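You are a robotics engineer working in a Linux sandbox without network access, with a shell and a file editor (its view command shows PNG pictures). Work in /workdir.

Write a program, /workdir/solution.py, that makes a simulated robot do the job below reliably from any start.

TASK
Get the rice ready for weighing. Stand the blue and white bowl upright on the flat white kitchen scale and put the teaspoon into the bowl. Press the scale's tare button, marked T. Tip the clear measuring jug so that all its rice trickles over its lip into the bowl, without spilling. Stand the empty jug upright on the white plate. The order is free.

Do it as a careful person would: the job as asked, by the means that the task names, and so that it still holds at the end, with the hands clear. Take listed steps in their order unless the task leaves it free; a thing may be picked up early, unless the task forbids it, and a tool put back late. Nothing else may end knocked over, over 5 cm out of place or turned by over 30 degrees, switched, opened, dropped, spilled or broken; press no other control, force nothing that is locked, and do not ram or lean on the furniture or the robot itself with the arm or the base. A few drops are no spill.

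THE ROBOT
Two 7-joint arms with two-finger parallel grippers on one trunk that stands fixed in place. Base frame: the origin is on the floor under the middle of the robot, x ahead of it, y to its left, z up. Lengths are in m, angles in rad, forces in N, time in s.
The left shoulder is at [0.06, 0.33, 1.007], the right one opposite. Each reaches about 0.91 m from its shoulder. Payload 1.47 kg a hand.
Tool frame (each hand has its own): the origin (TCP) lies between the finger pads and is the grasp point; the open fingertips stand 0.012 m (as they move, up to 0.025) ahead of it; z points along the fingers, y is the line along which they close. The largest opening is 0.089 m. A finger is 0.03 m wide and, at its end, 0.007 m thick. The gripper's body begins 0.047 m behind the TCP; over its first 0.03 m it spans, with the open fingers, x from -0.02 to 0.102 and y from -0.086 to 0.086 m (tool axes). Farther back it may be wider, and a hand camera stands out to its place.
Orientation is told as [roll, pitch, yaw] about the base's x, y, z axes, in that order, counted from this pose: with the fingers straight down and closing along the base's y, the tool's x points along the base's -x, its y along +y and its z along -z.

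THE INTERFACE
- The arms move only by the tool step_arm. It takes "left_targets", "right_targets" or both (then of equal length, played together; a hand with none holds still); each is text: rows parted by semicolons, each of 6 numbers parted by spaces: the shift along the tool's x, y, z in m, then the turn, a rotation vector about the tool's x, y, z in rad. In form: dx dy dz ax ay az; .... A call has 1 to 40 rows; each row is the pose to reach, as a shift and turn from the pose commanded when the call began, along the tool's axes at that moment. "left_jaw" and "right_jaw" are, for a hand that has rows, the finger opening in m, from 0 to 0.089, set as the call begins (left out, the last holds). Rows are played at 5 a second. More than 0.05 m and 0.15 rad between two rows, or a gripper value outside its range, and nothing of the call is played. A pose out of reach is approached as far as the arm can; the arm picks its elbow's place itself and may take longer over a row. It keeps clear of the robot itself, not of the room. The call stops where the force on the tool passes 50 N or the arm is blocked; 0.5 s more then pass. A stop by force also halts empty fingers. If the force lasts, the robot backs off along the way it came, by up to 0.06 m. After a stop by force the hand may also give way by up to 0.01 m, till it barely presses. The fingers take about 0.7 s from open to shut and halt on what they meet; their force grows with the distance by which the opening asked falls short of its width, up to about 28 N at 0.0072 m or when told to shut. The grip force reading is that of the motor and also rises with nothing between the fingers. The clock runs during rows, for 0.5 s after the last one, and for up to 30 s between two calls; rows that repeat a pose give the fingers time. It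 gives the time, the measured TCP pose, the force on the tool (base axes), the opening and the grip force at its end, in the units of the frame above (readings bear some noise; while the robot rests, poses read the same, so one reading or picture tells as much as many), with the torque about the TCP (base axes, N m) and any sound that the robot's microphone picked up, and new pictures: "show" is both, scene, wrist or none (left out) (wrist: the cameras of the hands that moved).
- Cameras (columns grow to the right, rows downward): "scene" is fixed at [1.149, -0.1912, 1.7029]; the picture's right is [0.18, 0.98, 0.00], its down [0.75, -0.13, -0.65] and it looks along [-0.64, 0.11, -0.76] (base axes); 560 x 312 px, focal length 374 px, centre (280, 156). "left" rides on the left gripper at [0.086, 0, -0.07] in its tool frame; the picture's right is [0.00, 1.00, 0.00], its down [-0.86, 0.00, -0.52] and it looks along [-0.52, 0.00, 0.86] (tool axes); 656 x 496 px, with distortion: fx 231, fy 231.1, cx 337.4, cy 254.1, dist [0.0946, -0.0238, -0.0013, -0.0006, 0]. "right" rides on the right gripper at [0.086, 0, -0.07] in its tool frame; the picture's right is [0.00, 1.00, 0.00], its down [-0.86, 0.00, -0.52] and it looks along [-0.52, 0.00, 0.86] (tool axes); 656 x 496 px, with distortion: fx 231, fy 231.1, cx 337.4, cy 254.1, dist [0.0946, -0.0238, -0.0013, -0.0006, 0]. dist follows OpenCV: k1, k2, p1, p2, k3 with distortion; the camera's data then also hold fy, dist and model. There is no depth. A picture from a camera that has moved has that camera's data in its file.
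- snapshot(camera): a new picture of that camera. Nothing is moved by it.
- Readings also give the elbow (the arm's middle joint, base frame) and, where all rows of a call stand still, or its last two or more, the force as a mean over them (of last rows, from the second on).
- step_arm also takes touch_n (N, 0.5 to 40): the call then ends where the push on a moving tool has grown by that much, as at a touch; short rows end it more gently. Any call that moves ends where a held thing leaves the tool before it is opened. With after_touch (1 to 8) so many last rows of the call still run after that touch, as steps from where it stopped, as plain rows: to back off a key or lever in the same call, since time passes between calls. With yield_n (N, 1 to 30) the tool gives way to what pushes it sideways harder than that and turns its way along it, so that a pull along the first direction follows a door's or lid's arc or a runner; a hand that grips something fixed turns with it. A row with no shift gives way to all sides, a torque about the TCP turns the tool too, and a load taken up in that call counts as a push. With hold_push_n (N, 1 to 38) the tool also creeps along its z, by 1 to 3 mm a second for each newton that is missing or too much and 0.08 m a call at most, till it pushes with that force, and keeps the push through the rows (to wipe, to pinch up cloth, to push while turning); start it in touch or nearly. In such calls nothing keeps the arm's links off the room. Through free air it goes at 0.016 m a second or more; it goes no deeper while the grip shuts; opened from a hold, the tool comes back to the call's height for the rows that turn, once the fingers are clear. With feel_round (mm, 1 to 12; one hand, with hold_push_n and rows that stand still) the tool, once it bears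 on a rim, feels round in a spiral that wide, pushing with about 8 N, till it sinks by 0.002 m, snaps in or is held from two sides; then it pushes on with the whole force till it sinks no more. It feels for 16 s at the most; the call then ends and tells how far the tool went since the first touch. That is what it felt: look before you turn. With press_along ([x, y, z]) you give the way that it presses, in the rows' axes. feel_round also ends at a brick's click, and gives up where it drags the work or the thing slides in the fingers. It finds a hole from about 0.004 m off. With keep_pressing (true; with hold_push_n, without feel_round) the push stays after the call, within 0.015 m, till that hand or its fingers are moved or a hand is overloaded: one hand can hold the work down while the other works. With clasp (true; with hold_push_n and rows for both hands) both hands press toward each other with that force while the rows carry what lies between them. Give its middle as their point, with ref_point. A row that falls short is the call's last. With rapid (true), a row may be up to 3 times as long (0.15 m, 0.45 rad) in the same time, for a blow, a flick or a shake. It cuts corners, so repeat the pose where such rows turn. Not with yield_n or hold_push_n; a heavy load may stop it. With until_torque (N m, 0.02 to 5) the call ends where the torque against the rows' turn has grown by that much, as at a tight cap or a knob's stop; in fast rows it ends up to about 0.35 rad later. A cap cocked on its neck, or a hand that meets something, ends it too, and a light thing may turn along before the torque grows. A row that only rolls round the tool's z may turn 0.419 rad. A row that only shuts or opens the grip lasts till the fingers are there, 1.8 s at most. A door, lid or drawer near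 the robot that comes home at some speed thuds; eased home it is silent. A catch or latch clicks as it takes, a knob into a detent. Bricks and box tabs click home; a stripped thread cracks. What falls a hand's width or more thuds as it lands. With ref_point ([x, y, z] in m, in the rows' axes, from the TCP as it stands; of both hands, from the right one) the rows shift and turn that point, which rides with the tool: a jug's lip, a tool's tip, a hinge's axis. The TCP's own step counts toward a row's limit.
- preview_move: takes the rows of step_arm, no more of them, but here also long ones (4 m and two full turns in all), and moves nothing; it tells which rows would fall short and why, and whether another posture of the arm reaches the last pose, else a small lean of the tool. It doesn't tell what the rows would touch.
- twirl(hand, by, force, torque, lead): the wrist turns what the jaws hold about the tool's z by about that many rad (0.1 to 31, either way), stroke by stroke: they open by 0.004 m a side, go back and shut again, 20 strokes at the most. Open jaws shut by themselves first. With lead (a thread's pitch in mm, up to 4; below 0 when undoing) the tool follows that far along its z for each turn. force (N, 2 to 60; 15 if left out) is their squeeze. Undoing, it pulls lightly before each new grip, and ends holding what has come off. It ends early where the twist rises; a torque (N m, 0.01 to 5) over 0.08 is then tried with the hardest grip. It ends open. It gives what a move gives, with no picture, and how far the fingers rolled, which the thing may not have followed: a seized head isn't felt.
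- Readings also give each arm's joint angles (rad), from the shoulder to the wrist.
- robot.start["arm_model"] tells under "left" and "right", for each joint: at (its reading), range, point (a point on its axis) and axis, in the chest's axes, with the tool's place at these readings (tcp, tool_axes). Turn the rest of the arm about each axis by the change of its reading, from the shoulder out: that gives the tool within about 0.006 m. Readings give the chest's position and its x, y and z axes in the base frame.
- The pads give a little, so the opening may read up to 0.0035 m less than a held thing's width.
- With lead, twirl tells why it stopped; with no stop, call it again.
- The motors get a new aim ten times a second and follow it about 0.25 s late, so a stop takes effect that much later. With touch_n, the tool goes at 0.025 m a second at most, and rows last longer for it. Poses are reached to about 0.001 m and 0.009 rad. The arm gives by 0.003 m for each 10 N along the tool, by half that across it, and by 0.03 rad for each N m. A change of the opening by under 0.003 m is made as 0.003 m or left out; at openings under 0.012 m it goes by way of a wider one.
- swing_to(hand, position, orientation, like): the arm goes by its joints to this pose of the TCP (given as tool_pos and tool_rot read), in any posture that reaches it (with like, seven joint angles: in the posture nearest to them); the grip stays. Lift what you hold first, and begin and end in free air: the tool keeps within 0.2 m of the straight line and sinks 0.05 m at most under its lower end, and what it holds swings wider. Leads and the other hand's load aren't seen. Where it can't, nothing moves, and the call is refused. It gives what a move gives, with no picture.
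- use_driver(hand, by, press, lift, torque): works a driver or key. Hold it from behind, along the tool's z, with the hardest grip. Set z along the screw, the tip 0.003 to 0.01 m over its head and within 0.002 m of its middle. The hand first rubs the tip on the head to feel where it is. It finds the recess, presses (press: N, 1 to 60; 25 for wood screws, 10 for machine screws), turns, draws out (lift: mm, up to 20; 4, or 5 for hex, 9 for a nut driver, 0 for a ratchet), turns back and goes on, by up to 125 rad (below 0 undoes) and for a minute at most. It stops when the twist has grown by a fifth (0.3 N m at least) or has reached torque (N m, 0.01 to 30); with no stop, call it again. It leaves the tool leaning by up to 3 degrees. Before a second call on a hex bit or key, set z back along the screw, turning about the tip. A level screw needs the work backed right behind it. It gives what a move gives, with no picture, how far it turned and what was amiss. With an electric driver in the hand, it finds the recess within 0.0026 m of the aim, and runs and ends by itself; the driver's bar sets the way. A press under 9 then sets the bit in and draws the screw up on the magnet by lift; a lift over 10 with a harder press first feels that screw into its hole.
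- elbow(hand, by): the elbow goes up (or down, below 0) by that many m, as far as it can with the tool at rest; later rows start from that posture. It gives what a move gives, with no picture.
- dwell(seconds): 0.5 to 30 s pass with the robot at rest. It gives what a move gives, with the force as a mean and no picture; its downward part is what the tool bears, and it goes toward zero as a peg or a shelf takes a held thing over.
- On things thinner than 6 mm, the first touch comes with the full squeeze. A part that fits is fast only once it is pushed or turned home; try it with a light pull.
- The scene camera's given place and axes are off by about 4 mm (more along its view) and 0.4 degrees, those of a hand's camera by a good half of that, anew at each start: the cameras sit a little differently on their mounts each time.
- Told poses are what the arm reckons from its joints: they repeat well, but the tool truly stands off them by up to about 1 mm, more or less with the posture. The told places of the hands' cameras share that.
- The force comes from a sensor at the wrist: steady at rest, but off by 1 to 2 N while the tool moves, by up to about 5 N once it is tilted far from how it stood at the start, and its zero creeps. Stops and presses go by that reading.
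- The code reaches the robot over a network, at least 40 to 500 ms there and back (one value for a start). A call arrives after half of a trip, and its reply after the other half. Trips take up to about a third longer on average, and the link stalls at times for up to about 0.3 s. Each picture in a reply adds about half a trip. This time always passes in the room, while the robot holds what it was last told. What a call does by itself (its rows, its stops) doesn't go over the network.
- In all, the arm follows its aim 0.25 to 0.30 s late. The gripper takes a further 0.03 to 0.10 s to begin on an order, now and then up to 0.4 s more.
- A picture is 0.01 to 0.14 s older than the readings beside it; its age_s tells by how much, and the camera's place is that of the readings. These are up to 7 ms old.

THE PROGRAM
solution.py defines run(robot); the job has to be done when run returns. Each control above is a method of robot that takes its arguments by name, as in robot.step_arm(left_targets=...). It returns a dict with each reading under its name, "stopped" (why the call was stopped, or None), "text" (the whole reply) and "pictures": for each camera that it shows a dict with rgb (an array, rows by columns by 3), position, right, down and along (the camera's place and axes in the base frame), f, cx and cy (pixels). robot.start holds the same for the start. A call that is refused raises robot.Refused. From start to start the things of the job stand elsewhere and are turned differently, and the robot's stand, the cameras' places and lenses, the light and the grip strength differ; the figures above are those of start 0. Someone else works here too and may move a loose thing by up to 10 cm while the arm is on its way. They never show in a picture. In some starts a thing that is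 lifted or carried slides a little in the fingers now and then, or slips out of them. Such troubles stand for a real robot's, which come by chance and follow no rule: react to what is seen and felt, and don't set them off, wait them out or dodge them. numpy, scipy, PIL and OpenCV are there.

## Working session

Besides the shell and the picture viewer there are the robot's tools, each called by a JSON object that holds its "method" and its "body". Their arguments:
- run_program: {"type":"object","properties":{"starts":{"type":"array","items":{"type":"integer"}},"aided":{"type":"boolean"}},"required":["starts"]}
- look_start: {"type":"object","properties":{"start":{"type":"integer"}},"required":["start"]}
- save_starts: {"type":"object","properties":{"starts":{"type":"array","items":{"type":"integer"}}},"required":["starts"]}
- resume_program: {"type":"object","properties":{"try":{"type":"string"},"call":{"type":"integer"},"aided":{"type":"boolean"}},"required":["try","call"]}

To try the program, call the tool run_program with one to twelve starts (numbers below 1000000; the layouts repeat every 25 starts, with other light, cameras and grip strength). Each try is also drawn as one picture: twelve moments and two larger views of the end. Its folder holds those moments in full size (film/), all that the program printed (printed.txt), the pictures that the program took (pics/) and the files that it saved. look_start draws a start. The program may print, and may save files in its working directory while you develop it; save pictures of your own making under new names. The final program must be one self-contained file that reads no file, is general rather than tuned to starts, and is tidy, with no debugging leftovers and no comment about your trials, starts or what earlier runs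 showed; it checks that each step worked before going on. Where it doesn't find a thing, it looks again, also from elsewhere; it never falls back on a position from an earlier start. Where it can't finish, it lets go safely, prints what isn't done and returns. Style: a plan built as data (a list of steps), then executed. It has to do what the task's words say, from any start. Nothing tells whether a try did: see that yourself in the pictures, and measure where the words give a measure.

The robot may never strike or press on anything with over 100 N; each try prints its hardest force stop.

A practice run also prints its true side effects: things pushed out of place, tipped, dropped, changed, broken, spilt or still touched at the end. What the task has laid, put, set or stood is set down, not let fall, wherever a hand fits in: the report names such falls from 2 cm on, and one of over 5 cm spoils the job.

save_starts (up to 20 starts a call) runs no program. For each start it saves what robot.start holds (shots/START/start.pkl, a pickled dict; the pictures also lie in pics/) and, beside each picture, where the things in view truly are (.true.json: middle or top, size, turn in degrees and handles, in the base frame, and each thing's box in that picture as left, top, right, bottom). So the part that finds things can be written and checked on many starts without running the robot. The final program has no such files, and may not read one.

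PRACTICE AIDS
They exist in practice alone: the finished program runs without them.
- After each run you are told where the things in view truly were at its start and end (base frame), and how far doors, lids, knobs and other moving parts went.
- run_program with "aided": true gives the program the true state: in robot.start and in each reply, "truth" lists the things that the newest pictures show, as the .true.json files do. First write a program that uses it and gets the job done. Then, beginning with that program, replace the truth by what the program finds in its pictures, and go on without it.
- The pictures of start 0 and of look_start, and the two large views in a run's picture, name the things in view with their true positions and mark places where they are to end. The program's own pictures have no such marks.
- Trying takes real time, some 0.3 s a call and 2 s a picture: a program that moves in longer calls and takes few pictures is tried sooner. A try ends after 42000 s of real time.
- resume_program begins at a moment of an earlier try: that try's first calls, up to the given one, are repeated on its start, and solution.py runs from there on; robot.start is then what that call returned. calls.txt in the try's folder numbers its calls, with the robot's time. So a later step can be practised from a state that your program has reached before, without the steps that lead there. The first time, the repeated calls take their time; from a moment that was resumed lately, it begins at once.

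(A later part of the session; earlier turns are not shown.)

```bash
cd /workdir && sed -n 1,420p solution.py
```

```text
"""Get the rice ready for weighing.

The hand cameras find the things by their outlines.  The bowl is stood on the
scale, the teaspoon is laid in it, the tare button is pressed, the jug is taken
by its handle and emptied by a roll of the wrist, and then stood on the plate.
PLAN, at the end of the file, lists these steps, each with its check.

Poses are 4 x 4 matrices in the base frame.  A thing's frame lies under its
middle, at its foot; x points to the jug's lip, the spoon's head and the
scale's display.
"""
from collections import Counter, namedtuple
from functools import partial
from itertools import product

import cv2
import numpy as np
from numpy.linalg import inv, norm
from scipy.ndimage import maximum_filter1d
from scipy.spatial.transform import Rotation

DEG = np.pi / 180
X, Y, Z = np.eye(3)

# The table, and the sizes of the things (m).
TABLE = 0.76
EVERYWHERE = ((0.28, 0.90), (-0.66, 0.72), (-np.pi, np.pi))    # x, y and turn, as far as the arms reach
TRAVEL_HEIGHT = TABLE + 0.26
BOWL_RADIUS, BOWL_HEIGHT = 0.075, 0.068
PLATE_RADIUS, PLATE_HEIGHT, PLATE_FLOOR = 0.0995, 0.02, 0.0065
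SCALE_HALF, SCALE_HEIGHT = (0.11, 0.085), 0.018
PAN, BUTTON = (-0.018, 0, 0.018), (0.086, 0.055, 0.021)
JUG_RADIUS, JUG_FOOT_RADIUS, JUG_HEIGHT = 0.06, 0.05, 0.145
JUG_LIP, JUG_HANDLE = (0.072, 0, 0.14), (-0.095, 0, 0.085)


class Trouble(Exception):
    """A step did not go as planned."""


# ---------------------------------------------------------------- geometry

def shift(x=0.0, y=0.0, z=0.0):
    pose = np.eye(4)
    pose[:3, 3] = x, y, z
    return pose


def turn(axis, angle=1.0):
    pose = np.eye(4)
    pose[:3, :3] = cv2.Rodrigues(np.asarray(axis, float) * angle)[0]
    return pose


def aim(azimuth, dip):
    """The tool pointing along an azimuth and dipped below level, camera on top."""
    return turn(Z, azimuth) @ turn(Y, np.pi / 2 + dip) @ turn(Z, np.pi)


def place_of(pose, point=(0, 0, 0)):
    return np.asarray(point, float) @ pose[:3, :3].T + pose[:3, 3]


def heading(pose):
    return np.arctan2(pose[1, 0], pose[0, 0])


def wrap(angle):
    return (angle + np.pi) % (2 * np.pi) - np.pi


def raised(pose, by):
    return shift(z=by) @ pose


def at_least(pose, height):
    return raised(pose, max(0.0, height - pose[2, 3]))


def apart(a, b):
    """Level distance between two poses."""
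    return norm(a[:2, 3] - b[:2, 3])


def difference(a, b):
    """The shift and the rotation vector, in base axes, that lead from a to b."""
    return b[:3, 3] - a[:3, 3], Rotation.from_matrix(b[:3, :3] @ a[:3, :3].T).as_rotvec()


def subdivide(path, length, angle, ease=1):
    """Poses along a path, at most a length and an angle apart, closer at both ends."""
    legs = [difference(a, b) for a, b in zip(path, path[1:])]
    marks = np.cumsum([0] + [max(norm(s) / length, norm(r) / angle, 1e-6) for s, r in legs])
    count = np.arange(1, int(np.ceil(marks[-1])) + ease)
    strides = np.minimum(ease, np.minimum(count, count[::-1]))
    poses = []
    for mark in np.cumsum(strides) / strides.sum() * marks[-1]:
        leg = min(np.searchsorted(marks, mark, "right"), len(legs)) - 1
        part = (mark - marks[leg]) / (marks[leg + 1] - marks[leg])
        pose = turn(legs[leg][1], part) @ path[leg]
        pose[:3, 3] = path[leg][:3, 3] + part * legs[leg][0]
        poses.append(pose)
    return poses


def hand_balls(opening):
    """Balls (x, y, z, radius; tool frame) that cover fingers, gripper, wrist and camera."""
    half = opening / 2
    side = [(0.009, half + 0.003, 0.016, 0.006), (-0.009, half + 0.003, 0.016, 0.006),
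            (0.008, half + 0.005, 0.003, 0.009), (-0.008, half + 0.005, 0.003, 0.009),
            (0, half + 0.008, -0.012, 0.016), (0, half + 0.018, -0.028, 0.016),
            (0, half + 0.03, -0.048, 0.018), (0, 0.03, -0.068, 0.02), (0, 0.02, -0.1, 0.042)]
    middle = [(0, 0, -0.15, 0.05), (0, 0, -0.2, 0.05), (0, 0, -0.25, 0.06), (-0.05, 0, -0.12, 0.03)]
    camera = [(0.055, 0, -0.078, 0.012), (0.088, 0, -0.072, 0.024)]
    return np.array(side + [(x, -y, z, r) for x, y, z, r in side] + middle + camera)


# Each thing as upright posts (x, y, height, radius) in its own frame.
POSTS = {
    "bowl": [(0, 0, BOWL_HEIGHT, BOWL_RADIUS)],
    "plate": [(0, 0, PLATE_HEIGHT, PLATE_RADIUS)],
    "jug": [(0, 0, JUG_HEIGHT, JUG_RADIUS), (0.045, 0, JUG_HEIGHT, 0.028),
            (-0.072, 0, 0.138, 0.013), (-0.091, 0, 0.135, 0.013)],
    "scale": [(x, y, SCALE_HEIGHT, 0.025)
              for x in np.linspace(-0.085, 0.085, 7) for y in np.linspace(-0.06, 0.06, 5)],
    "spoon": [(x, 0, 0.014, 0.008) for x in np.linspace(-0.065, 0.065, 9)],
}

# The underside of each thing that is carried, as level discs (x, y, z, radius).
UNDERSIDES = {
    "bowl": [(0, 0, 0, BOWL_RADIUS)],
    "jug": [(0, 0, 0, JUG_FOOT_RADIUS + 0.005), (-0.091, 0, 0.02, 0.013)],
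    "spoon": [(x, 0, 0, 0.015) for x in np.linspace(-0.066, 0.066, 6)],
}


def clearance(poses, balls, posts):
    """The least distance between balls that ride on the poses and upright posts."""
    centres = np.array([place_of(pose, balls[:, :3]) for pose in poses])[:, :, None]
    beside = norm(centres[..., :2] - posts[:, :2], axis=-1) - posts[:, 3]
    above = centres[..., 2] - posts[:, 2]
    distance = np.where((beside > 0) & (above > 0), np.hypot(beside, above), np.maximum(beside, above))
    return (distance - balls[:, 3, None]).min()


# -------------------------------------------------------------------- arms

FINGERS_DOWN = np.diag([-1.0, 1.0, -1.0])
CAMERA_ON_TOOL, CAMERA_DIP = (0.086, 0, -0.07), 31.2 * DEG
ROWS_PER_SECOND, ROWS_PER_CALL = 5, 40
WIDE_OPEN = 0.089
STRAIGHTEST_ELBOW = 0.62
ARM_LENGTH, WRIST_BEHIND, WRIST_OFFSET = 0.642, 0.247, 0.076

# Joints 2 to 7 in the two postures that are used: hand from above, hand from the side.
FROM_ABOVE = (0.0, 0.0, 2.1, 0.0, 0.8, 0.0)
FROM_THE_SIDE = (0.3, 0.0, 2.0, 1.3, 1.3, -2.3)


class Arm:
    """One arm: its readings, its kinematics and its moves."""

    def __init__(self, robot, side, readings):
        self.robot, self.side, self.readings = robot, side, readings
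        model = robot.start["arm_model"][side]
        chest = shift(*robot.start["chest position"])
        chest[:3, :3] = np.transpose(robot.start["chest axes"])
        tool = shift(*model["tcp"])
        tool[:3, :3] = Rotation.from_matrix(np.transpose(model["tool_axes"])).as_matrix()
        self.model_tool, self.model_joints = chest @ tool, np.array(model["at"])
        self.pivots = place_of(chest, model["point"])
        self.axes = np.array(model["axis"]) @ chest[:3, :3].T
        self.axes /= norm(self.axes, axis=1, keepdims=True)
        self.low, self.high = np.array(model["range"]).T
        self.low[3] = STRAIGHTEST_ELBOW
        self.camera = None

    @property
    def pose(self):
        pose = shift(*self.readings[self.side + "_tool_pos"])
        angles = self.readings[self.side + "_tool_rot"]
        pose[:3, :3] = Rotation.from_euler("xyz", angles).as_matrix() @ FINGERS_DOWN
        return pose

    @property
    def joints(self):
        return np.array(self.readings[self.side + "_joint angles"])

    @property
    def gap(self):
        return self.readings[self.side + "_finger_gap"]

    def bearing(self, pose):
        """The azimuth of a pose as seen from the shoulder."""
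        x, y = pose[:2, 3] - self.pivots[0, :2]
        return np.arctan2(y, x)

    def twist(self, pose):
        """How far the camera's side of a hanging hand is turned from facing outward."""
        return wrap(heading(pose) - self.bearing(pose))

    def may_reach(self, pose):
        """A quick test: whether the wrist would lie within the arm's length."""
        x, y, z = place_of(inv(pose), self.pivots[0])
        return np.hypot(np.hypot(x, y) - WRIST_OFFSET, z + WRIST_BEHIND) < ARM_LENGTH

    def forward(self, joints):
        """The tool's pose and its Jacobian."""
        pose, axes, pivots = np.eye(4), [], []
        for axis, pivot, angle in zip(self.axes, self.pivots, joints - self.model_joints):
            axes.append(pose[:3, :3] @ axis)
            pivots.append(place_of(pose, pivot))
            link = turn(axis, angle)
            link[:3, 3] = pivot - link[:3, :3] @ pivot
            pose = pose @ link
        pose = pose @ self.model_tool
        return pose, np.hstack([np.cross(axes, pose[:3, 3] - np.array(pivots)), axes]).T

    def solve(self, target, joints, elbow_up=False):
        """Joint angles near the given ones that reach the target, or None."""
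        joints = np.array(joints, float)
        for _ in range(40):
            pose, jacobian = self.forward(joints)
            error = np.concatenate(difference(pose, target))
            if norm(error) < 1e-3:
                return joints
            if elbow_up:
                jacobian[:, 2] = 0
            step = jacobian.T @ np.linalg.solve(jacobian @ jacobian.T + 2e-4 * np.eye(6), error)
            joints += step * min(1.0, 0.4 / np.abs(step).max())
        return None

    def posture(self, target, style=FROM_ABOVE):
        """Joint angles, with the elbow up, that reach the target, or None."""
        seed = np.array([self.bearing(target) * self.axes[0, 2], *style])
        pose, jacobian = self.forward(seed)
        seed[6] += difference(pose, target)[1] @ jacobian[3:, 6]
        joints = self.solve(target, seed, elbow_up=True)
        if joints is not None:
            joints[6] = wrap(joints[6])
        return joints

    def leeway(self, path, joints):
        """How far (rad) the joints stay from their ends, and the wrist from straight, on a path."""
        least = np.inf
        for pose in [path[0]] + subdivide([path[0], *path], 0.06, 0.3):
            joints = None if joints is None else self.solve(pose, joints)
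            if joints is None:
                return -np.inf
            least = min(least, *(joints - self.low), *(self.high - joints), abs(joints[5]) + 0.06)
            if least < 0:
                break
        return least

    def call(self, control, **arguments):
        try:
            reply = getattr(self.robot, control)(**arguments)
        except self.robot.Refused as refusal:
            raise Trouble(f"{control} was refused: {refusal}") from refusal
        self.readings.update(reply)
        return reply

    def play(self, origin, poses, jaw=None, **options):
        """One step_arm call through poses, counted from the origin."""
        rows = [np.concatenate(difference(np.eye(4), inv(origin) @ pose)) for pose in poses]
        options[self.side + "_targets"] = "; ".join(" ".join(f"{v:.5f}" for v in row) for row in rows)
        if jaw is not None:
            options[self.side + "_jaw"] = jaw
        return self.call("step_arm", **options)

    def move(self, *path, speed=0.18, spin=0.65, jaw=None):
        """Follow a path in straight lines; it is trouble not to arrive."""
        poses = [self.pose]
        poses += subdivide([self.pose, *path], speed / ROWS_PER_SECOND, spin / ROWS_PER_SECOND, ease=3)
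        count = min(ROWS_PER_CALL, int(3.0 * ROWS_PER_SECOND / spin))
        for first in range(0, len(poses) - 1, count):
            stopped = self.play(poses[first], poses[first + 1:first + 1 + count], jaw)["stopped"]
            if stopped:
                raise Trouble(stopped)
        off, askew = difference(self.pose, path[-1])
        if norm(off) > 0.01 or norm(askew) > 0.08:
            raise Trouble(f"the {self.side} hand fell short of its pose")

    def feel(self, *path, force):
        """Follow a short path slowly; tell whether something was touched on the way."""
        poses = subdivide([self.pose, *path], 0.005, 0.05)[:ROWS_PER_CALL]
        return bool(self.play(self.pose, poses, touch_n=force)["stopped"])

    def set_jaw(self, opening):
        self.play(self.pose, [self.pose] * 3, opening)

    def wait(self, seconds):
        self.call("dwell", seconds=seconds)

    def rise(self):
        """Go up to the height of travel, drawing the hand in if the arm is too short for that."""
        if self.pose[2, 3] < TRAVEL_HEIGHT - 0.01:
            inward = -place_of(turn(Z, self.bearing(self.pose)), X)
            targets = [shift(*inward * by) @ at_least(self.pose, TRAVEL_HEIGHT) for by in np.arange(0, 0.1, 0.015)]
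            self.move(next((t for t in targets if self.leeway([self.pose, t], self.joints) > 0), targets[2]))

    def travel(self, target, style=FROM_ABOVE):
        """Take the empty hand to a pose, passing high over the things with its fingers open."""
        self.rise()
        if self.gap < WIDE_OPEN - 0.004:
            self.set_jaw(WIDE_OPEN)
        try:
            self.swing(target, style)
        except Trouble:
            # Go by way of open space in front of the shoulder.
            for pose, pose_style in ((self.pose, None), (target, style)):
                pose = pose.copy()
                pose[:3, 3] = self.pivots[0] + (0.48, 0, 0.08)
                self.swing(pose, pose_style)
            self.swing(target, style)

    def swing(self, target, style=None):
        """Go to a pose by the joints: in a posture of this style, or else near the present one."""
        joints = self.posture(target, style) if style else self.solve(target, self.joints)
        if joints is None:
            raise Trouble(f"a pose is out of the {self.side} hand's reach")
        if np.abs(joints - self.joints).max() > 0.02:
            angles = Rotation.from_matrix(target[:3, :3] @ FINGERS_DOWN).as_euler("xyz")
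            self.call("swing_to", hand=self.side, position=target[:3, 3].tolist(),
                      orientation=angles.tolist(), like=np.clip(joints, self.low, self.high).tolist())


# -------------------------------------------------------------------- eyes

class View:
    """A picture as maps of cues, less what the given balls hide."""

    def __init__(self, picture, origin, balls=()):
        self.origin = np.float32(origin)
        self.axes = np.float32([picture["right"], picture["down"], picture["along"]])
        self.lens = np.diag([picture["f"], picture.get("fy", picture["f"]), 1.0])
        self.lens[:2, 2] = picture["cx"], picture["cy"]
        self.distortion = np.array(picture.get("dist", np.zeros(5)))
        rgb = cv2.GaussianBlur(np.float32(picture["rgb"]), (0, 0), 0.6)
        light = np.log(rgb + 12)
        white = light.min(axis=2)
        cool = light[..., 2] - light[..., 0]
        cool -= np.median(cool[white >= np.percentile(white, 92)])
        grain = np.sqrt(np.abs(cv2.cornerMinEigenVal(rgb.mean(axis=2), 5)))
        grain *= np.exp(-np.square(cv2.blur(cool, (5, 5)) / 0.4))
        grain = cv2.morphologyEx(grain, cv2.MORPH_OPEN, np.ones((11, 11)))
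        self.cues = {"white": white, "dark": -light.max(axis=2), "pale": light[..., 2].copy(),
                     "not wood": np.minimum(cool, 0), "grainy": np.log(grain + 1)}
        self.hidden = self.hidden_by(balls, white.shape)

    def hidden_by(self, balls, shape):
        grid = np.float32(np.dstack(np.meshgrid(np.arange(2, shape[1], 4), np.arange(2, shape[0], 4))))
        rays = cv2.undistortPoints(grid.reshape(-1, 1, 2), self.lens, self.distortion)[:, 0]
        rays = np.column_stack([rays, np.ones(len(rays))]) @ self.axes
        rays /= norm(rays, axis=1, keepdims=True)
        hidden = np.zeros(len(rays), bool)
        for *centre, radius in balls:
            toward = centre - self.origin
            if norm(toward) > 0.04:
                hidden |= rays @ toward > np.sqrt(max(0.0, toward @ toward - (radius + 0.0035) ** 2))
        return cv2.resize(np.uint8(hidden).reshape(grid.shape[:2]), shape[::-1]) > 0

    def sample(self, cue, points, blur=0.0):
        """A cue's values at points (rows, columns, 3) of the room; NaN where they don't show."""
        x, y, depth = np.moveaxis((np.float32(points) - self.origin) @ self.axes.T, -1, 0)
        depth = np.maximum(depth, 0.01)
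        x, y = x / depth, y / depth
        k1, k2, p1, p2, k3 = self.distortion.tolist()
        r2 = np.minimum(x * x + y * y, 4.0)
        gain = 1 + r2 * (k1 + r2 * (k2 + r2 * k3)) + 2 * (p1 * y + p2 * x)
        (fx, _, cx), (_, fy, cy), _ = self.lens.tolist()
        image = cv2.GaussianBlur(self.cues[cue], (0, 0), max(0.1, blur * fx / (self.origin[2] - TABLE)))
        image[self.hidden] = np.nan
        return cv2.remap(image, cx + fx * (x * gain + p2 * r2), cy + fy * (y * gain + p1 * r2),
                         cv2.INTER_LINEAR, borderValue=np.nan)

    def shows(self, points):
        """Whether most of these points are in plain view."""
        return np.isfinite(self.sample("white", [points])).mean() > 0.6


# A piece of a thing's outline: just inside its points the cue is higher than just outside, by
# about the contrast or more.  One looks no deeper inside than depth, and no nearer than margin.
Edge = namedtuple("Edge", "cue contrast points normals depth margin either_way", defaults=(1.0, 0.0, False))


def outline(discs, height, count):
    """Points and outward normals, evenly spread round the hull of level discs (x, y, radius)."""
    angles = np.linspace(0, 2 * np.pi, 721)
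    normals = np.column_stack([np.cos(angles), np.sin(angles), 0 * angles])
    discs = np.array(discs, float)
    outermost = discs[np.argmax(normals[:, :2] @ discs[:, :2].T + discs[:, 2], axis=1)]
    points = outermost * (1, 1, 0) + outermost[:, 2:] * normals + height * Z
    run = np.cumsum(norm(np.diff(points, axis=0, prepend=points[:1]), axis=1))
    marks = (np.arange(count) + 0.5) / count * run[-1]
    return np.array([np.transpose([np.interp(marks, run, row) for row in rows.T]) for rows in (points, normals)])


def straight(start, end, normal, count):
    """Points and outward normals along a straight edge."""
    return np.array([np.linspace(start, end, count), [normal] * count])


def both_sides(*pieces):
    """Pieces of an outline on the left side, then their mirror images."""
    return np.hstack([*pieces, *(piece * (1, -1, 1) for piece in pieces)])


def spoon_edges():
    head = outline([(0.031, 0, 0.008), (0.042, 0, 0.0145), (0.058, 0, 0.009)], 0.009, 14)
    handle = both_sides(straight((-0.066, 0.0045, 0.005), (0.012, 0.003, 0.008), Y, 9))
    return [Edge("not wood", 0.12, *half, depth)
            for part, depth in ((head, 0.008), (handle, 0.003)) for half in np.split(part, 2, axis=1)]


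OPEN_FINGERS = both_sides(straight((0.0135, 0.0475, 0.0124), (0.0135, 0.0505, 0.0124), Z, 6),
                          straight((0.011, 0.0452, 0.0124), (-0.011, 0.0452, 0.0124), -Y, 8),
                          straight((-0.015, 0.0452, 0.008), (-0.015, 0.0452, -0.025), -Y, 8),
                          straight((0.015, 0.052, 0.006), (0.015, 0.0532, -0.025), Y, 12))
SCALE_OUTLINE = outline([(x, y, 0.014) for x in (-0.095, 0.095) for y in (-0.07, 0.07)], SCALE_HEIGHT, 40)
```

{"method": "run_program", "body": {"starts": [3012,3013,3014,3015,3016,3017,3018,3019,3020,3021,3022,3023], "aided": false}}

```text
start 3012: the program ran to its end; ended at 215 s after 147 calls; force stops 0; side effects: none; picture: runs/022_start3012/film.png
truly, at the start (base frame, m): cereal bowl middle [0.46, 0.42, 0.794], turned -123.0 degrees; kitchen scale pan top [0.602, 0.02, 0.778], turned 90.0 degrees; teaspoon middle [0.437, -0.126, 0.767], turned -82.0 degrees; kitchen scale tare button middle [0.706, 0.075, 0.779], slid to -0.0 (shut 0.0, open 0.002); measuring jug middle [0.64, -0.186, 0.832], turned -146.0 degrees; side plate middle [0.545, -0.436, 0.77], turned -73.0 degrees
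truly, at the end (base frame, m): cereal bowl middle [0.602, 0.017, 0.812], turned -155.0 degrees; kitchen scale pan top [0.602, 0.02, 0.778], turned 90.0 degrees; teaspoon middle [0.616, -0.007, 0.825], turned 120.0 degrees; kitchen scale tare button middle [0.706, 0.075, 0.779], slid to -0.0 (shut 0.0, open 0.002); measuring jug middle [0.533, -0.43, 0.839], turned 151.0 degrees; side plate middle [0.545, -0.436, 0.77], turned -73.0 degrees
truly, parts that move: kitchen scale tare button slides from 0 (shut) to 2 (open) mm: -0 at the start, -0 to 2 on the way, -0 at the end
stand the bowl on the scale: the bowl does not show where it was seen

start 3013: the program ran to its end; ended at 208 s after 131 calls; force stops 0; side effects: none; picture: runs/022_start3013/film.png
truly, at the start (base frame, m): cereal bowl middle [0.616, 0.318, 0.794], turned -99.0 degrees; kitchen scale pan top [0.652, 0.12, 0.778], turned 90.0 degrees; teaspoon middle [0.442, 0.002, 0.767], turned 113.0 degrees; kitchen scale tare button middle [0.756, 0.175, 0.779], slid to -0.0 (shut 0.0, open 0.002); measuring jug middle [0.609, -0.068, 0.832], turned 168.0 degrees; side plate middle [0.615, -0.332, 0.77], turned 20.0 degrees
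truly, at the end (base frame, m): cereal bowl middle [0.657, 0.118, 0.812], turned -118.0 degrees; kitchen scale pan top [0.652, 0.12, 0.778], turned 90.0 degrees; teaspoon middle [0.675, 0.099, 0.824], turned 135.0 degrees; kitchen scale tare button middle [0.756, 0.175, 0.779], slid to -0.0 (shut 0.0, open 0.002); measuring jug middle [0.604, -0.326, 0.839], turned 150.0 degrees; side plate middle [0.615, -0.332, 0.77], turned 20.0 degrees
truly, parts that move: kitchen scale tare button slides from 0 (shut) to 2 (open) mm: -0 at the start, -0 to 2 on the way, -0 at the end

start 3014: the program ran to its end; ended at 273 s after 152 calls; force stops 0; side effects: none; picture: runs/022_start3014/film.png
truly, at the start (base frame, m): cereal bowl middle [0.5, 0.434, 0.794], turned -44.0 degrees; kitchen scale pan top [0.652, 0.02, 0.778], turned 90.0 degrees; teaspoon middle [0.447, -0.216, 0.767], turned -78.0 degrees; kitchen scale tare button middle [0.756, 0.075, 0.779], slid to -0.0 (shut 0.0, open 0.002); measuring jug middle [0.694, -0.184, 0.832], turned 12.0 degrees; side plate middle [0.672, -0.405, 0.77], turned 4.0 degrees
truly, at the end (base frame, m): cereal bowl middle [0.654, 0.022, 0.812], turned -84.0 degrees; kitchen scale pan top [0.652, 0.02, 0.778], turned 90.0 degrees; teaspoon middle [0.672, 0.004, 0.824], turned 135.0 degrees; kitchen scale tare button middle [0.756, 0.075, 0.779], slid to -0.0 (shut 0.0, open 0.002); measuring jug middle [0.661, -0.398, 0.839], turned 149.0 degrees; side plate middle [0.672, -0.405, 0.77], turned 4.0 degrees
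truly, parts that move: kitchen scale tare button slides from 0 (shut) to 2 (open) mm: -0 at the start, -0 to 2 on the way, -0 at the end

start 3015: the program ran to its end; ended at 197 s after 132 calls; force stops 0; side effects: none; picture: runs/022_start3015/film.png
truly, at the start (base frame, m): cereal bowl middle [0.608, 0.419, 0.794], turned 14.0 degrees; kitchen scale pan top [0.652, 0.07, 0.778], turned 90.0 degrees; teaspoon middle [0.471, -0.077, 0.767], turned 36.0 degrees; kitchen scale tare button middle [0.756, 0.125, 0.779], slid to -0.0 (shut 0.0, open 0.002); measuring jug middle [0.653, -0.13, 0.832], turned 150.0 degrees; side plate middle [0.536, -0.377, 0.77], turned -171.0 degrees
truly, at the end (base frame, m): cereal bowl middle [0.655, 0.068, 0.812], turned -19.0 degrees; kitchen scale pan top [0.652, 0.07, 0.778], turned 90.0 degrees; teaspoon middle [0.674, 0.05, 0.825], turned 136.0 degrees; kitchen scale tare button middle [0.756, 0.125, 0.779], slid to -0.0 (shut 0.0, open 0.002); measuring jug middle [0.523, -0.37, 0.839], turned 150.0 degrees; side plate middle [0.536, -0.377, 0.77], turned -171.0 degrees
truly, parts that move: kitchen scale tare button slides from 0 (shut) to 2 (open) mm: -0 at the start, -0 to 2 on the way, -0 at the end

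start 3016: the program ran to its end; ended at 220 s after 150 calls; force stops 0; side effects: none; picture: runs/022_start3016/film.png
truly, at the start (base frame, m): cereal bowl middle [0.628, 0.501, 0.794], turned -108.0 degrees; kitchen scale pan top [0.702, 0.12, 0.778], turned 90.0 degrees; teaspoon middle [0.523, 0.267, 0.767], turned -46.0 degrees; kitchen scale tare button middle [0.806, 0.175, 0.779], slid to -0.0 (shut 0.0, open 0.002); measuring jug middle [0.6, -0.045, 0.832], turned 179.0 degrees; side plate middle [0.649, -0.294, 0.77], turned -9.0 degrees
truly, at the end (base frame, m): cereal bowl middle [0.703, 0.117, 0.812], turned -136.0 degrees; kitchen scale pan top [0.702, 0.12, 0.778], turned 90.0 degrees; teaspoon middle [0.721, 0.099, 0.824], turned 135.0 degrees; kitchen scale tare button middle [0.806, 0.175, 0.779], slid to -0.0 (shut 0.0, open 0.002); measuring jug middle [0.635, -0.29, 0.839], turned 151.0 degrees; side plate middle [0.649, -0.294, 0.77], turned -9.0 degrees
truly, parts that move: kitchen scale tare button slides from 0 (shut) to 2 (open) mm: -0 at the start, -0 to 2 on the way, -0 at the end
stand the bowl on the scale: the fingers met something on their way to the bowl

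start 3017: the program ran to its end; ended at 268 s after 152 calls; force stops 0; side effects: none; picture: runs/022_start3017/film.png
truly, at the start (base frame, m): cereal bowl middle [0.463, 0.379, 0.794], turned -93.0 degrees; kitchen scale pan top [0.652, 0.07, 0.778], turned 90.0 degrees; teaspoon middle [0.464, 0.154, 0.767], turned 22.0 degrees; kitchen scale tare button middle [0.756, 0.125, 0.779], slid to -0.0 (shut 0.0, open 0.002); measuring jug middle [0.594, -0.176, 0.832], turned 174.0 degrees; side plate middle [0.625, -0.371, 0.77], turned -82.0 degrees
truly, at the end (base frame, m): cereal bowl middle [0.657, 0.069, 0.812], turned -124.0 degrees; kitchen scale pan top [0.652, 0.07, 0.778], turned 90.0 degrees; teaspoon middle [0.677, 0.05, 0.825], turned 132.0 degrees; kitchen scale tare button middle [0.756, 0.125, 0.779], slid to -0.0 (shut 0.0, open 0.002); measuring jug middle [0.615, -0.375, 0.839], turned 147.0 degrees; side plate middle [0.625, -0.371, 0.77], turned -82.0 degrees
truly, parts that move: kitchen scale tare button slides from 0 (shut) to 2 (open) mm: -0 at the start, -0 to 1.9 on the way, -0 at the end
put the teaspoon into the bowl: stopped in row 5 (left hand): the held thing left the tool; the commanded pose is now the measured one

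start 3018: the program ran to its end; ended at 411 s after 222 calls; force stops 0; side effects: teaspoon was let fall 4 cm into its place; picture: runs/022_start3018/film.png
truly, at the start (base frame, m): cereal bowl middle [0.426, 0.366, 0.794], turned -173.0 degrees; kitchen scale pan top [0.602, 0.12, 0.778], turned 90.0 degrees; teaspoon middle [0.423, 0.132, 0.767], turned 177.0 degrees; kitchen scale tare button middle [0.706, 0.175, 0.779], slid to -0.0 (shut 0.0, open 0.002); measuring jug middle [0.52, -0.071, 0.832], turned 12.0 degrees; side plate middle [0.54, -0.304, 0.77], turned 16.0 degrees
truly, at the end (base frame, m): cereal bowl middle [0.605, 0.114, 0.812], turned 162.0 degrees; kitchen scale pan top [0.602, 0.12, 0.778], turned 90.0 degrees; teaspoon middle [0.48, 0.128, 0.807], turned -178.0 degrees; kitchen scale tare button middle [0.706, 0.175, 0.779], slid to -0.0 (shut 0.0, open 0.002); measuring jug middle [0.52, -0.071, 0.832], turned 12.0 degrees; side plate middle [0.54, -0.304, 0.77], turned 16.0 degrees
truly, parts that move: kitchen scale tare button slides from 0 (shut) to 2 (open) mm: -0 at the start, -0 to -0 on the way, -0 at the end
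put the teaspoon into the bowl: stopped in row 11 (left hand): the held thing left the tool; the commanded pose is now the measured one
put the teaspoon into the bowl: stopped in row 10 (right hand): the held thing left the tool; the commanded pose is now the measured one
put the teaspoon into the bowl: the spoon does not show where it was seen
put the teaspoon into the bowl: the spoon does not show where it was seen
put the teaspoon into the bowl: the fingers met something on their way to the spoon
put the teaspoon into the bowl: the spoon is nowhere to be seen
put the teaspoon into the bowl: the spoon is nowhere to be seen
put the teaspoon into the bowl: the spoon is nowhere to be seen
Not done: put the teaspoon into the bowl
Not done: press the tare button
Not done: pour the rice into the bowl
Not done: stand the jug on the plate
Not done: see that the rice lies in the bowl
Not done: take the hands clear

start 3019: the program ran to its end; ended at 248 s after 131 calls; force stops 0; side effects: none; picture: runs/022_start3019/film.png
truly, at the start (base frame, m): cereal bowl middle [0.585, 0.478, 0.794], turned 81.0 degrees; kitchen scale pan top [0.702, 0.12, 0.778], turned 90.0 degrees; teaspoon middle [0.522, 0.09, 0.767], turned 71.0 degrees; kitchen scale tare button middle [0.806, 0.175, 0.779], slid to -0.0 (shut 0.0, open 0.002); measuring jug middle [0.708, -0.072, 0.832], turned -164.0 degrees; side plate middle [0.685, -0.315, 0.77], turned -66.0 degrees
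truly, at the end (base frame, m): cereal bowl middle [0.705, 0.118, 0.812], turned 48.0 degrees; kitchen scale pan top [0.702, 0.12, 0.778], turned 90.0 degrees; teaspoon middle [0.727, 0.097, 0.825], turned 135.0 degrees; kitchen scale tare button middle [0.806, 0.175, 0.779], slid to -0.0 (shut 0.0, open 0.002); measuring jug middle [0.671, -0.311, 0.839], turned 150.0 degrees; side plate middle [0.685, -0.315, 0.77], turned -66.0 degrees
truly, parts that move: kitchen scale tare button slides from 0 (shut) to 2 (open) mm: -0 at the start, -0 to 1.3 on the way, -0 at the end

start 3020: the program ran to its end; ended at 229 s after 150 calls; force stops 0; side effects: none; picture: runs/022_start3020/film.png
truly, at the start (base frame, m): cereal bowl middle [0.552, 0.535, 0.794], turned 109.0 degrees; kitchen scale pan top [0.652, 0.12, 0.778], turned 90.0 degrees; teaspoon middle [0.512, 0.283, 0.767], turned 154.0 degrees; kitchen scale tare button middle [0.756, 0.175, 0.779], slid to -0.0 (shut 0.0, open 0.002); measuring jug middle [0.489, -0.111, 0.832], turned -7.0 degrees; side plate middle [0.65, -0.3, 0.77], turned 180.0 degrees
truly, at the end (base frame, m): cereal bowl middle [0.656, 0.118, 0.812], turned 66.0 degrees; kitchen scale pan top [0.652, 0.12, 0.778], turned 90.0 degrees; teaspoon middle [0.669, 0.094, 0.825], turned 120.0 degrees; kitchen scale tare button middle [0.756, 0.175, 0.779], slid to -0.0 (shut 0.0, open 0.002); measuring jug middle [0.635, -0.295, 0.839], turned 151.0 degrees; side plate middle [0.65, -0.3, 0.77], turned 180.0 degrees
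truly, parts that move: kitchen scale tare button slides from 0 (shut) to 2 (open) mm: -0 at the start, -0 to 2 on the way, -0 at the end

start 3021: the program ran to its end; ended at 196 s after 133 calls; force stops 0; side effects: none; picture: runs/022_start3021/film.png
truly, at the start (base frame, m): cereal bowl middle [0.556, 0.329, 0.794], turned 122.0 degrees; kitchen scale pan top [0.652, 0.12, 0.778], turned 90.0 degrees; teaspoon middle [0.473, -0.033, 0.767], turned -93.0 degrees; kitchen scale tare button middle [0.756, 0.175, 0.779], slid to -0.0 (shut 0.0, open 0.002); measuring jug middle [0.635, -0.1, 0.832], turned 180.0 degrees; side plate middle [0.571, -0.313, 0.77], turned 123.0 degrees; kitchen scale middle [0.67, 0.12, 0.769], turned 90.0 degrees
truly, at the end (base frame, m): cereal bowl middle [0.655, 0.118, 0.812], turned 103.0 degrees; kitchen scale pan top [0.652, 0.12, 0.778], turned 90.0 degrees; teaspoon middle [0.666, 0.095, 0.824], turned 120.0 degrees; kitchen scale tare button middle [0.756, 0.175, 0.779], slid to -0.0 (shut 0.0, open 0.002); measuring jug middle [0.556, -0.307, 0.839], turned 149.0 degrees; side plate middle [0.571, -0.313, 0.77], turned 123.0 degrees
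truly, parts that move: kitchen scale tare button slides from 0 (shut) to 2 (open) mm: -0 at the start, -0 to 2 on the way, -0 at the end

start 3022: the program ran to its end; ended at 213 s after 134 calls; force stops 0; side effects: none; picture: runs/022_start3022/film.png
truly, at the start (base frame, m): cereal bowl middle [0.533, 0.327, 0.794], turned 19.0 degrees; kitchen scale pan top [0.652, 0.07, 0.778], turned 90.0 degrees; teaspoon middle [0.48, -0.155, 0.767], turned -114.0 degrees; kitchen scale tare button middle [0.756, 0.125, 0.779], slid to -0.0 (shut 0.0, open 0.002); measuring jug middle [0.635, -0.15, 0.832], turned 180.0 degrees; side plate middle [0.657, -0.367, 0.77], turned 111.0 degrees; kitchen scale middle [0.67, 0.07, 0.769], turned 90.0 degrees
truly, at the end (base frame, m): cereal bowl middle [0.655, 0.069, 0.812], turned -5.0 degrees; kitchen scale pan top [0.652, 0.07, 0.778], turned 90.0 degrees; teaspoon middle [0.667, 0.047, 0.824], turned 119.0 degrees; kitchen scale tare button middle [0.756, 0.125, 0.779], slid to -0.0 (shut 0.0, open 0.002); measuring jug middle [0.643, -0.362, 0.839], turned 149.0 degrees; side plate middle [0.657, -0.367, 0.77], turned 111.0 degrees
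truly, parts that move: kitchen scale tare button slides from 0 (shut) to 2 (open) mm: -0 at the start, -0 to 2 on the way, -0 at the end

start 3023: the program ran to its end; ended at 198 s after 145 calls; force stops 0; side effects: none; picture: runs/022_start3023/film.png
truly, at the start (base frame, m): cereal bowl middle [0.537, 0.333, 0.794], turned 172.0 degrees; kitchen scale pan top [0.602, 0.07, 0.778], turned 90.0 degrees; teaspoon middle [0.439, 0.016, 0.767], turned -94.0 degrees; kitchen scale tare button middle [0.706, 0.125, 0.779], slid to -0.0 (shut 0.0, open 0.002); measuring jug middle [0.495, -0.135, 0.832], turned -176.0 degrees; side plate middle [0.608, -0.374, 0.77], turned 14.0 degrees
truly, at the end (base frame, m): cereal bowl middle [0.603, 0.067, 0.812], turned 152.0 degrees; kitchen scale pan top [0.602, 0.07, 0.778], turned 90.0 degrees; teaspoon middle [0.615, 0.044, 0.824], turned 119.0 degrees; kitchen scale tare button middle [0.706, 0.125, 0.779], slid to -0.0 (shut 0.0, open 0.002); measuring jug middle [0.594, -0.369, 0.839], turned 150.0 degrees; side plate middle [0.608, -0.374, 0.77], turned 14.0 degrees
truly, parts that move: kitchen scale tare button slides from 0 (shut) to 2 (open) mm: -0 at the start, -0 to 2 on the way, -0 at the end
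stand the bowl on the scale: the bowl does not show where it was seen
```

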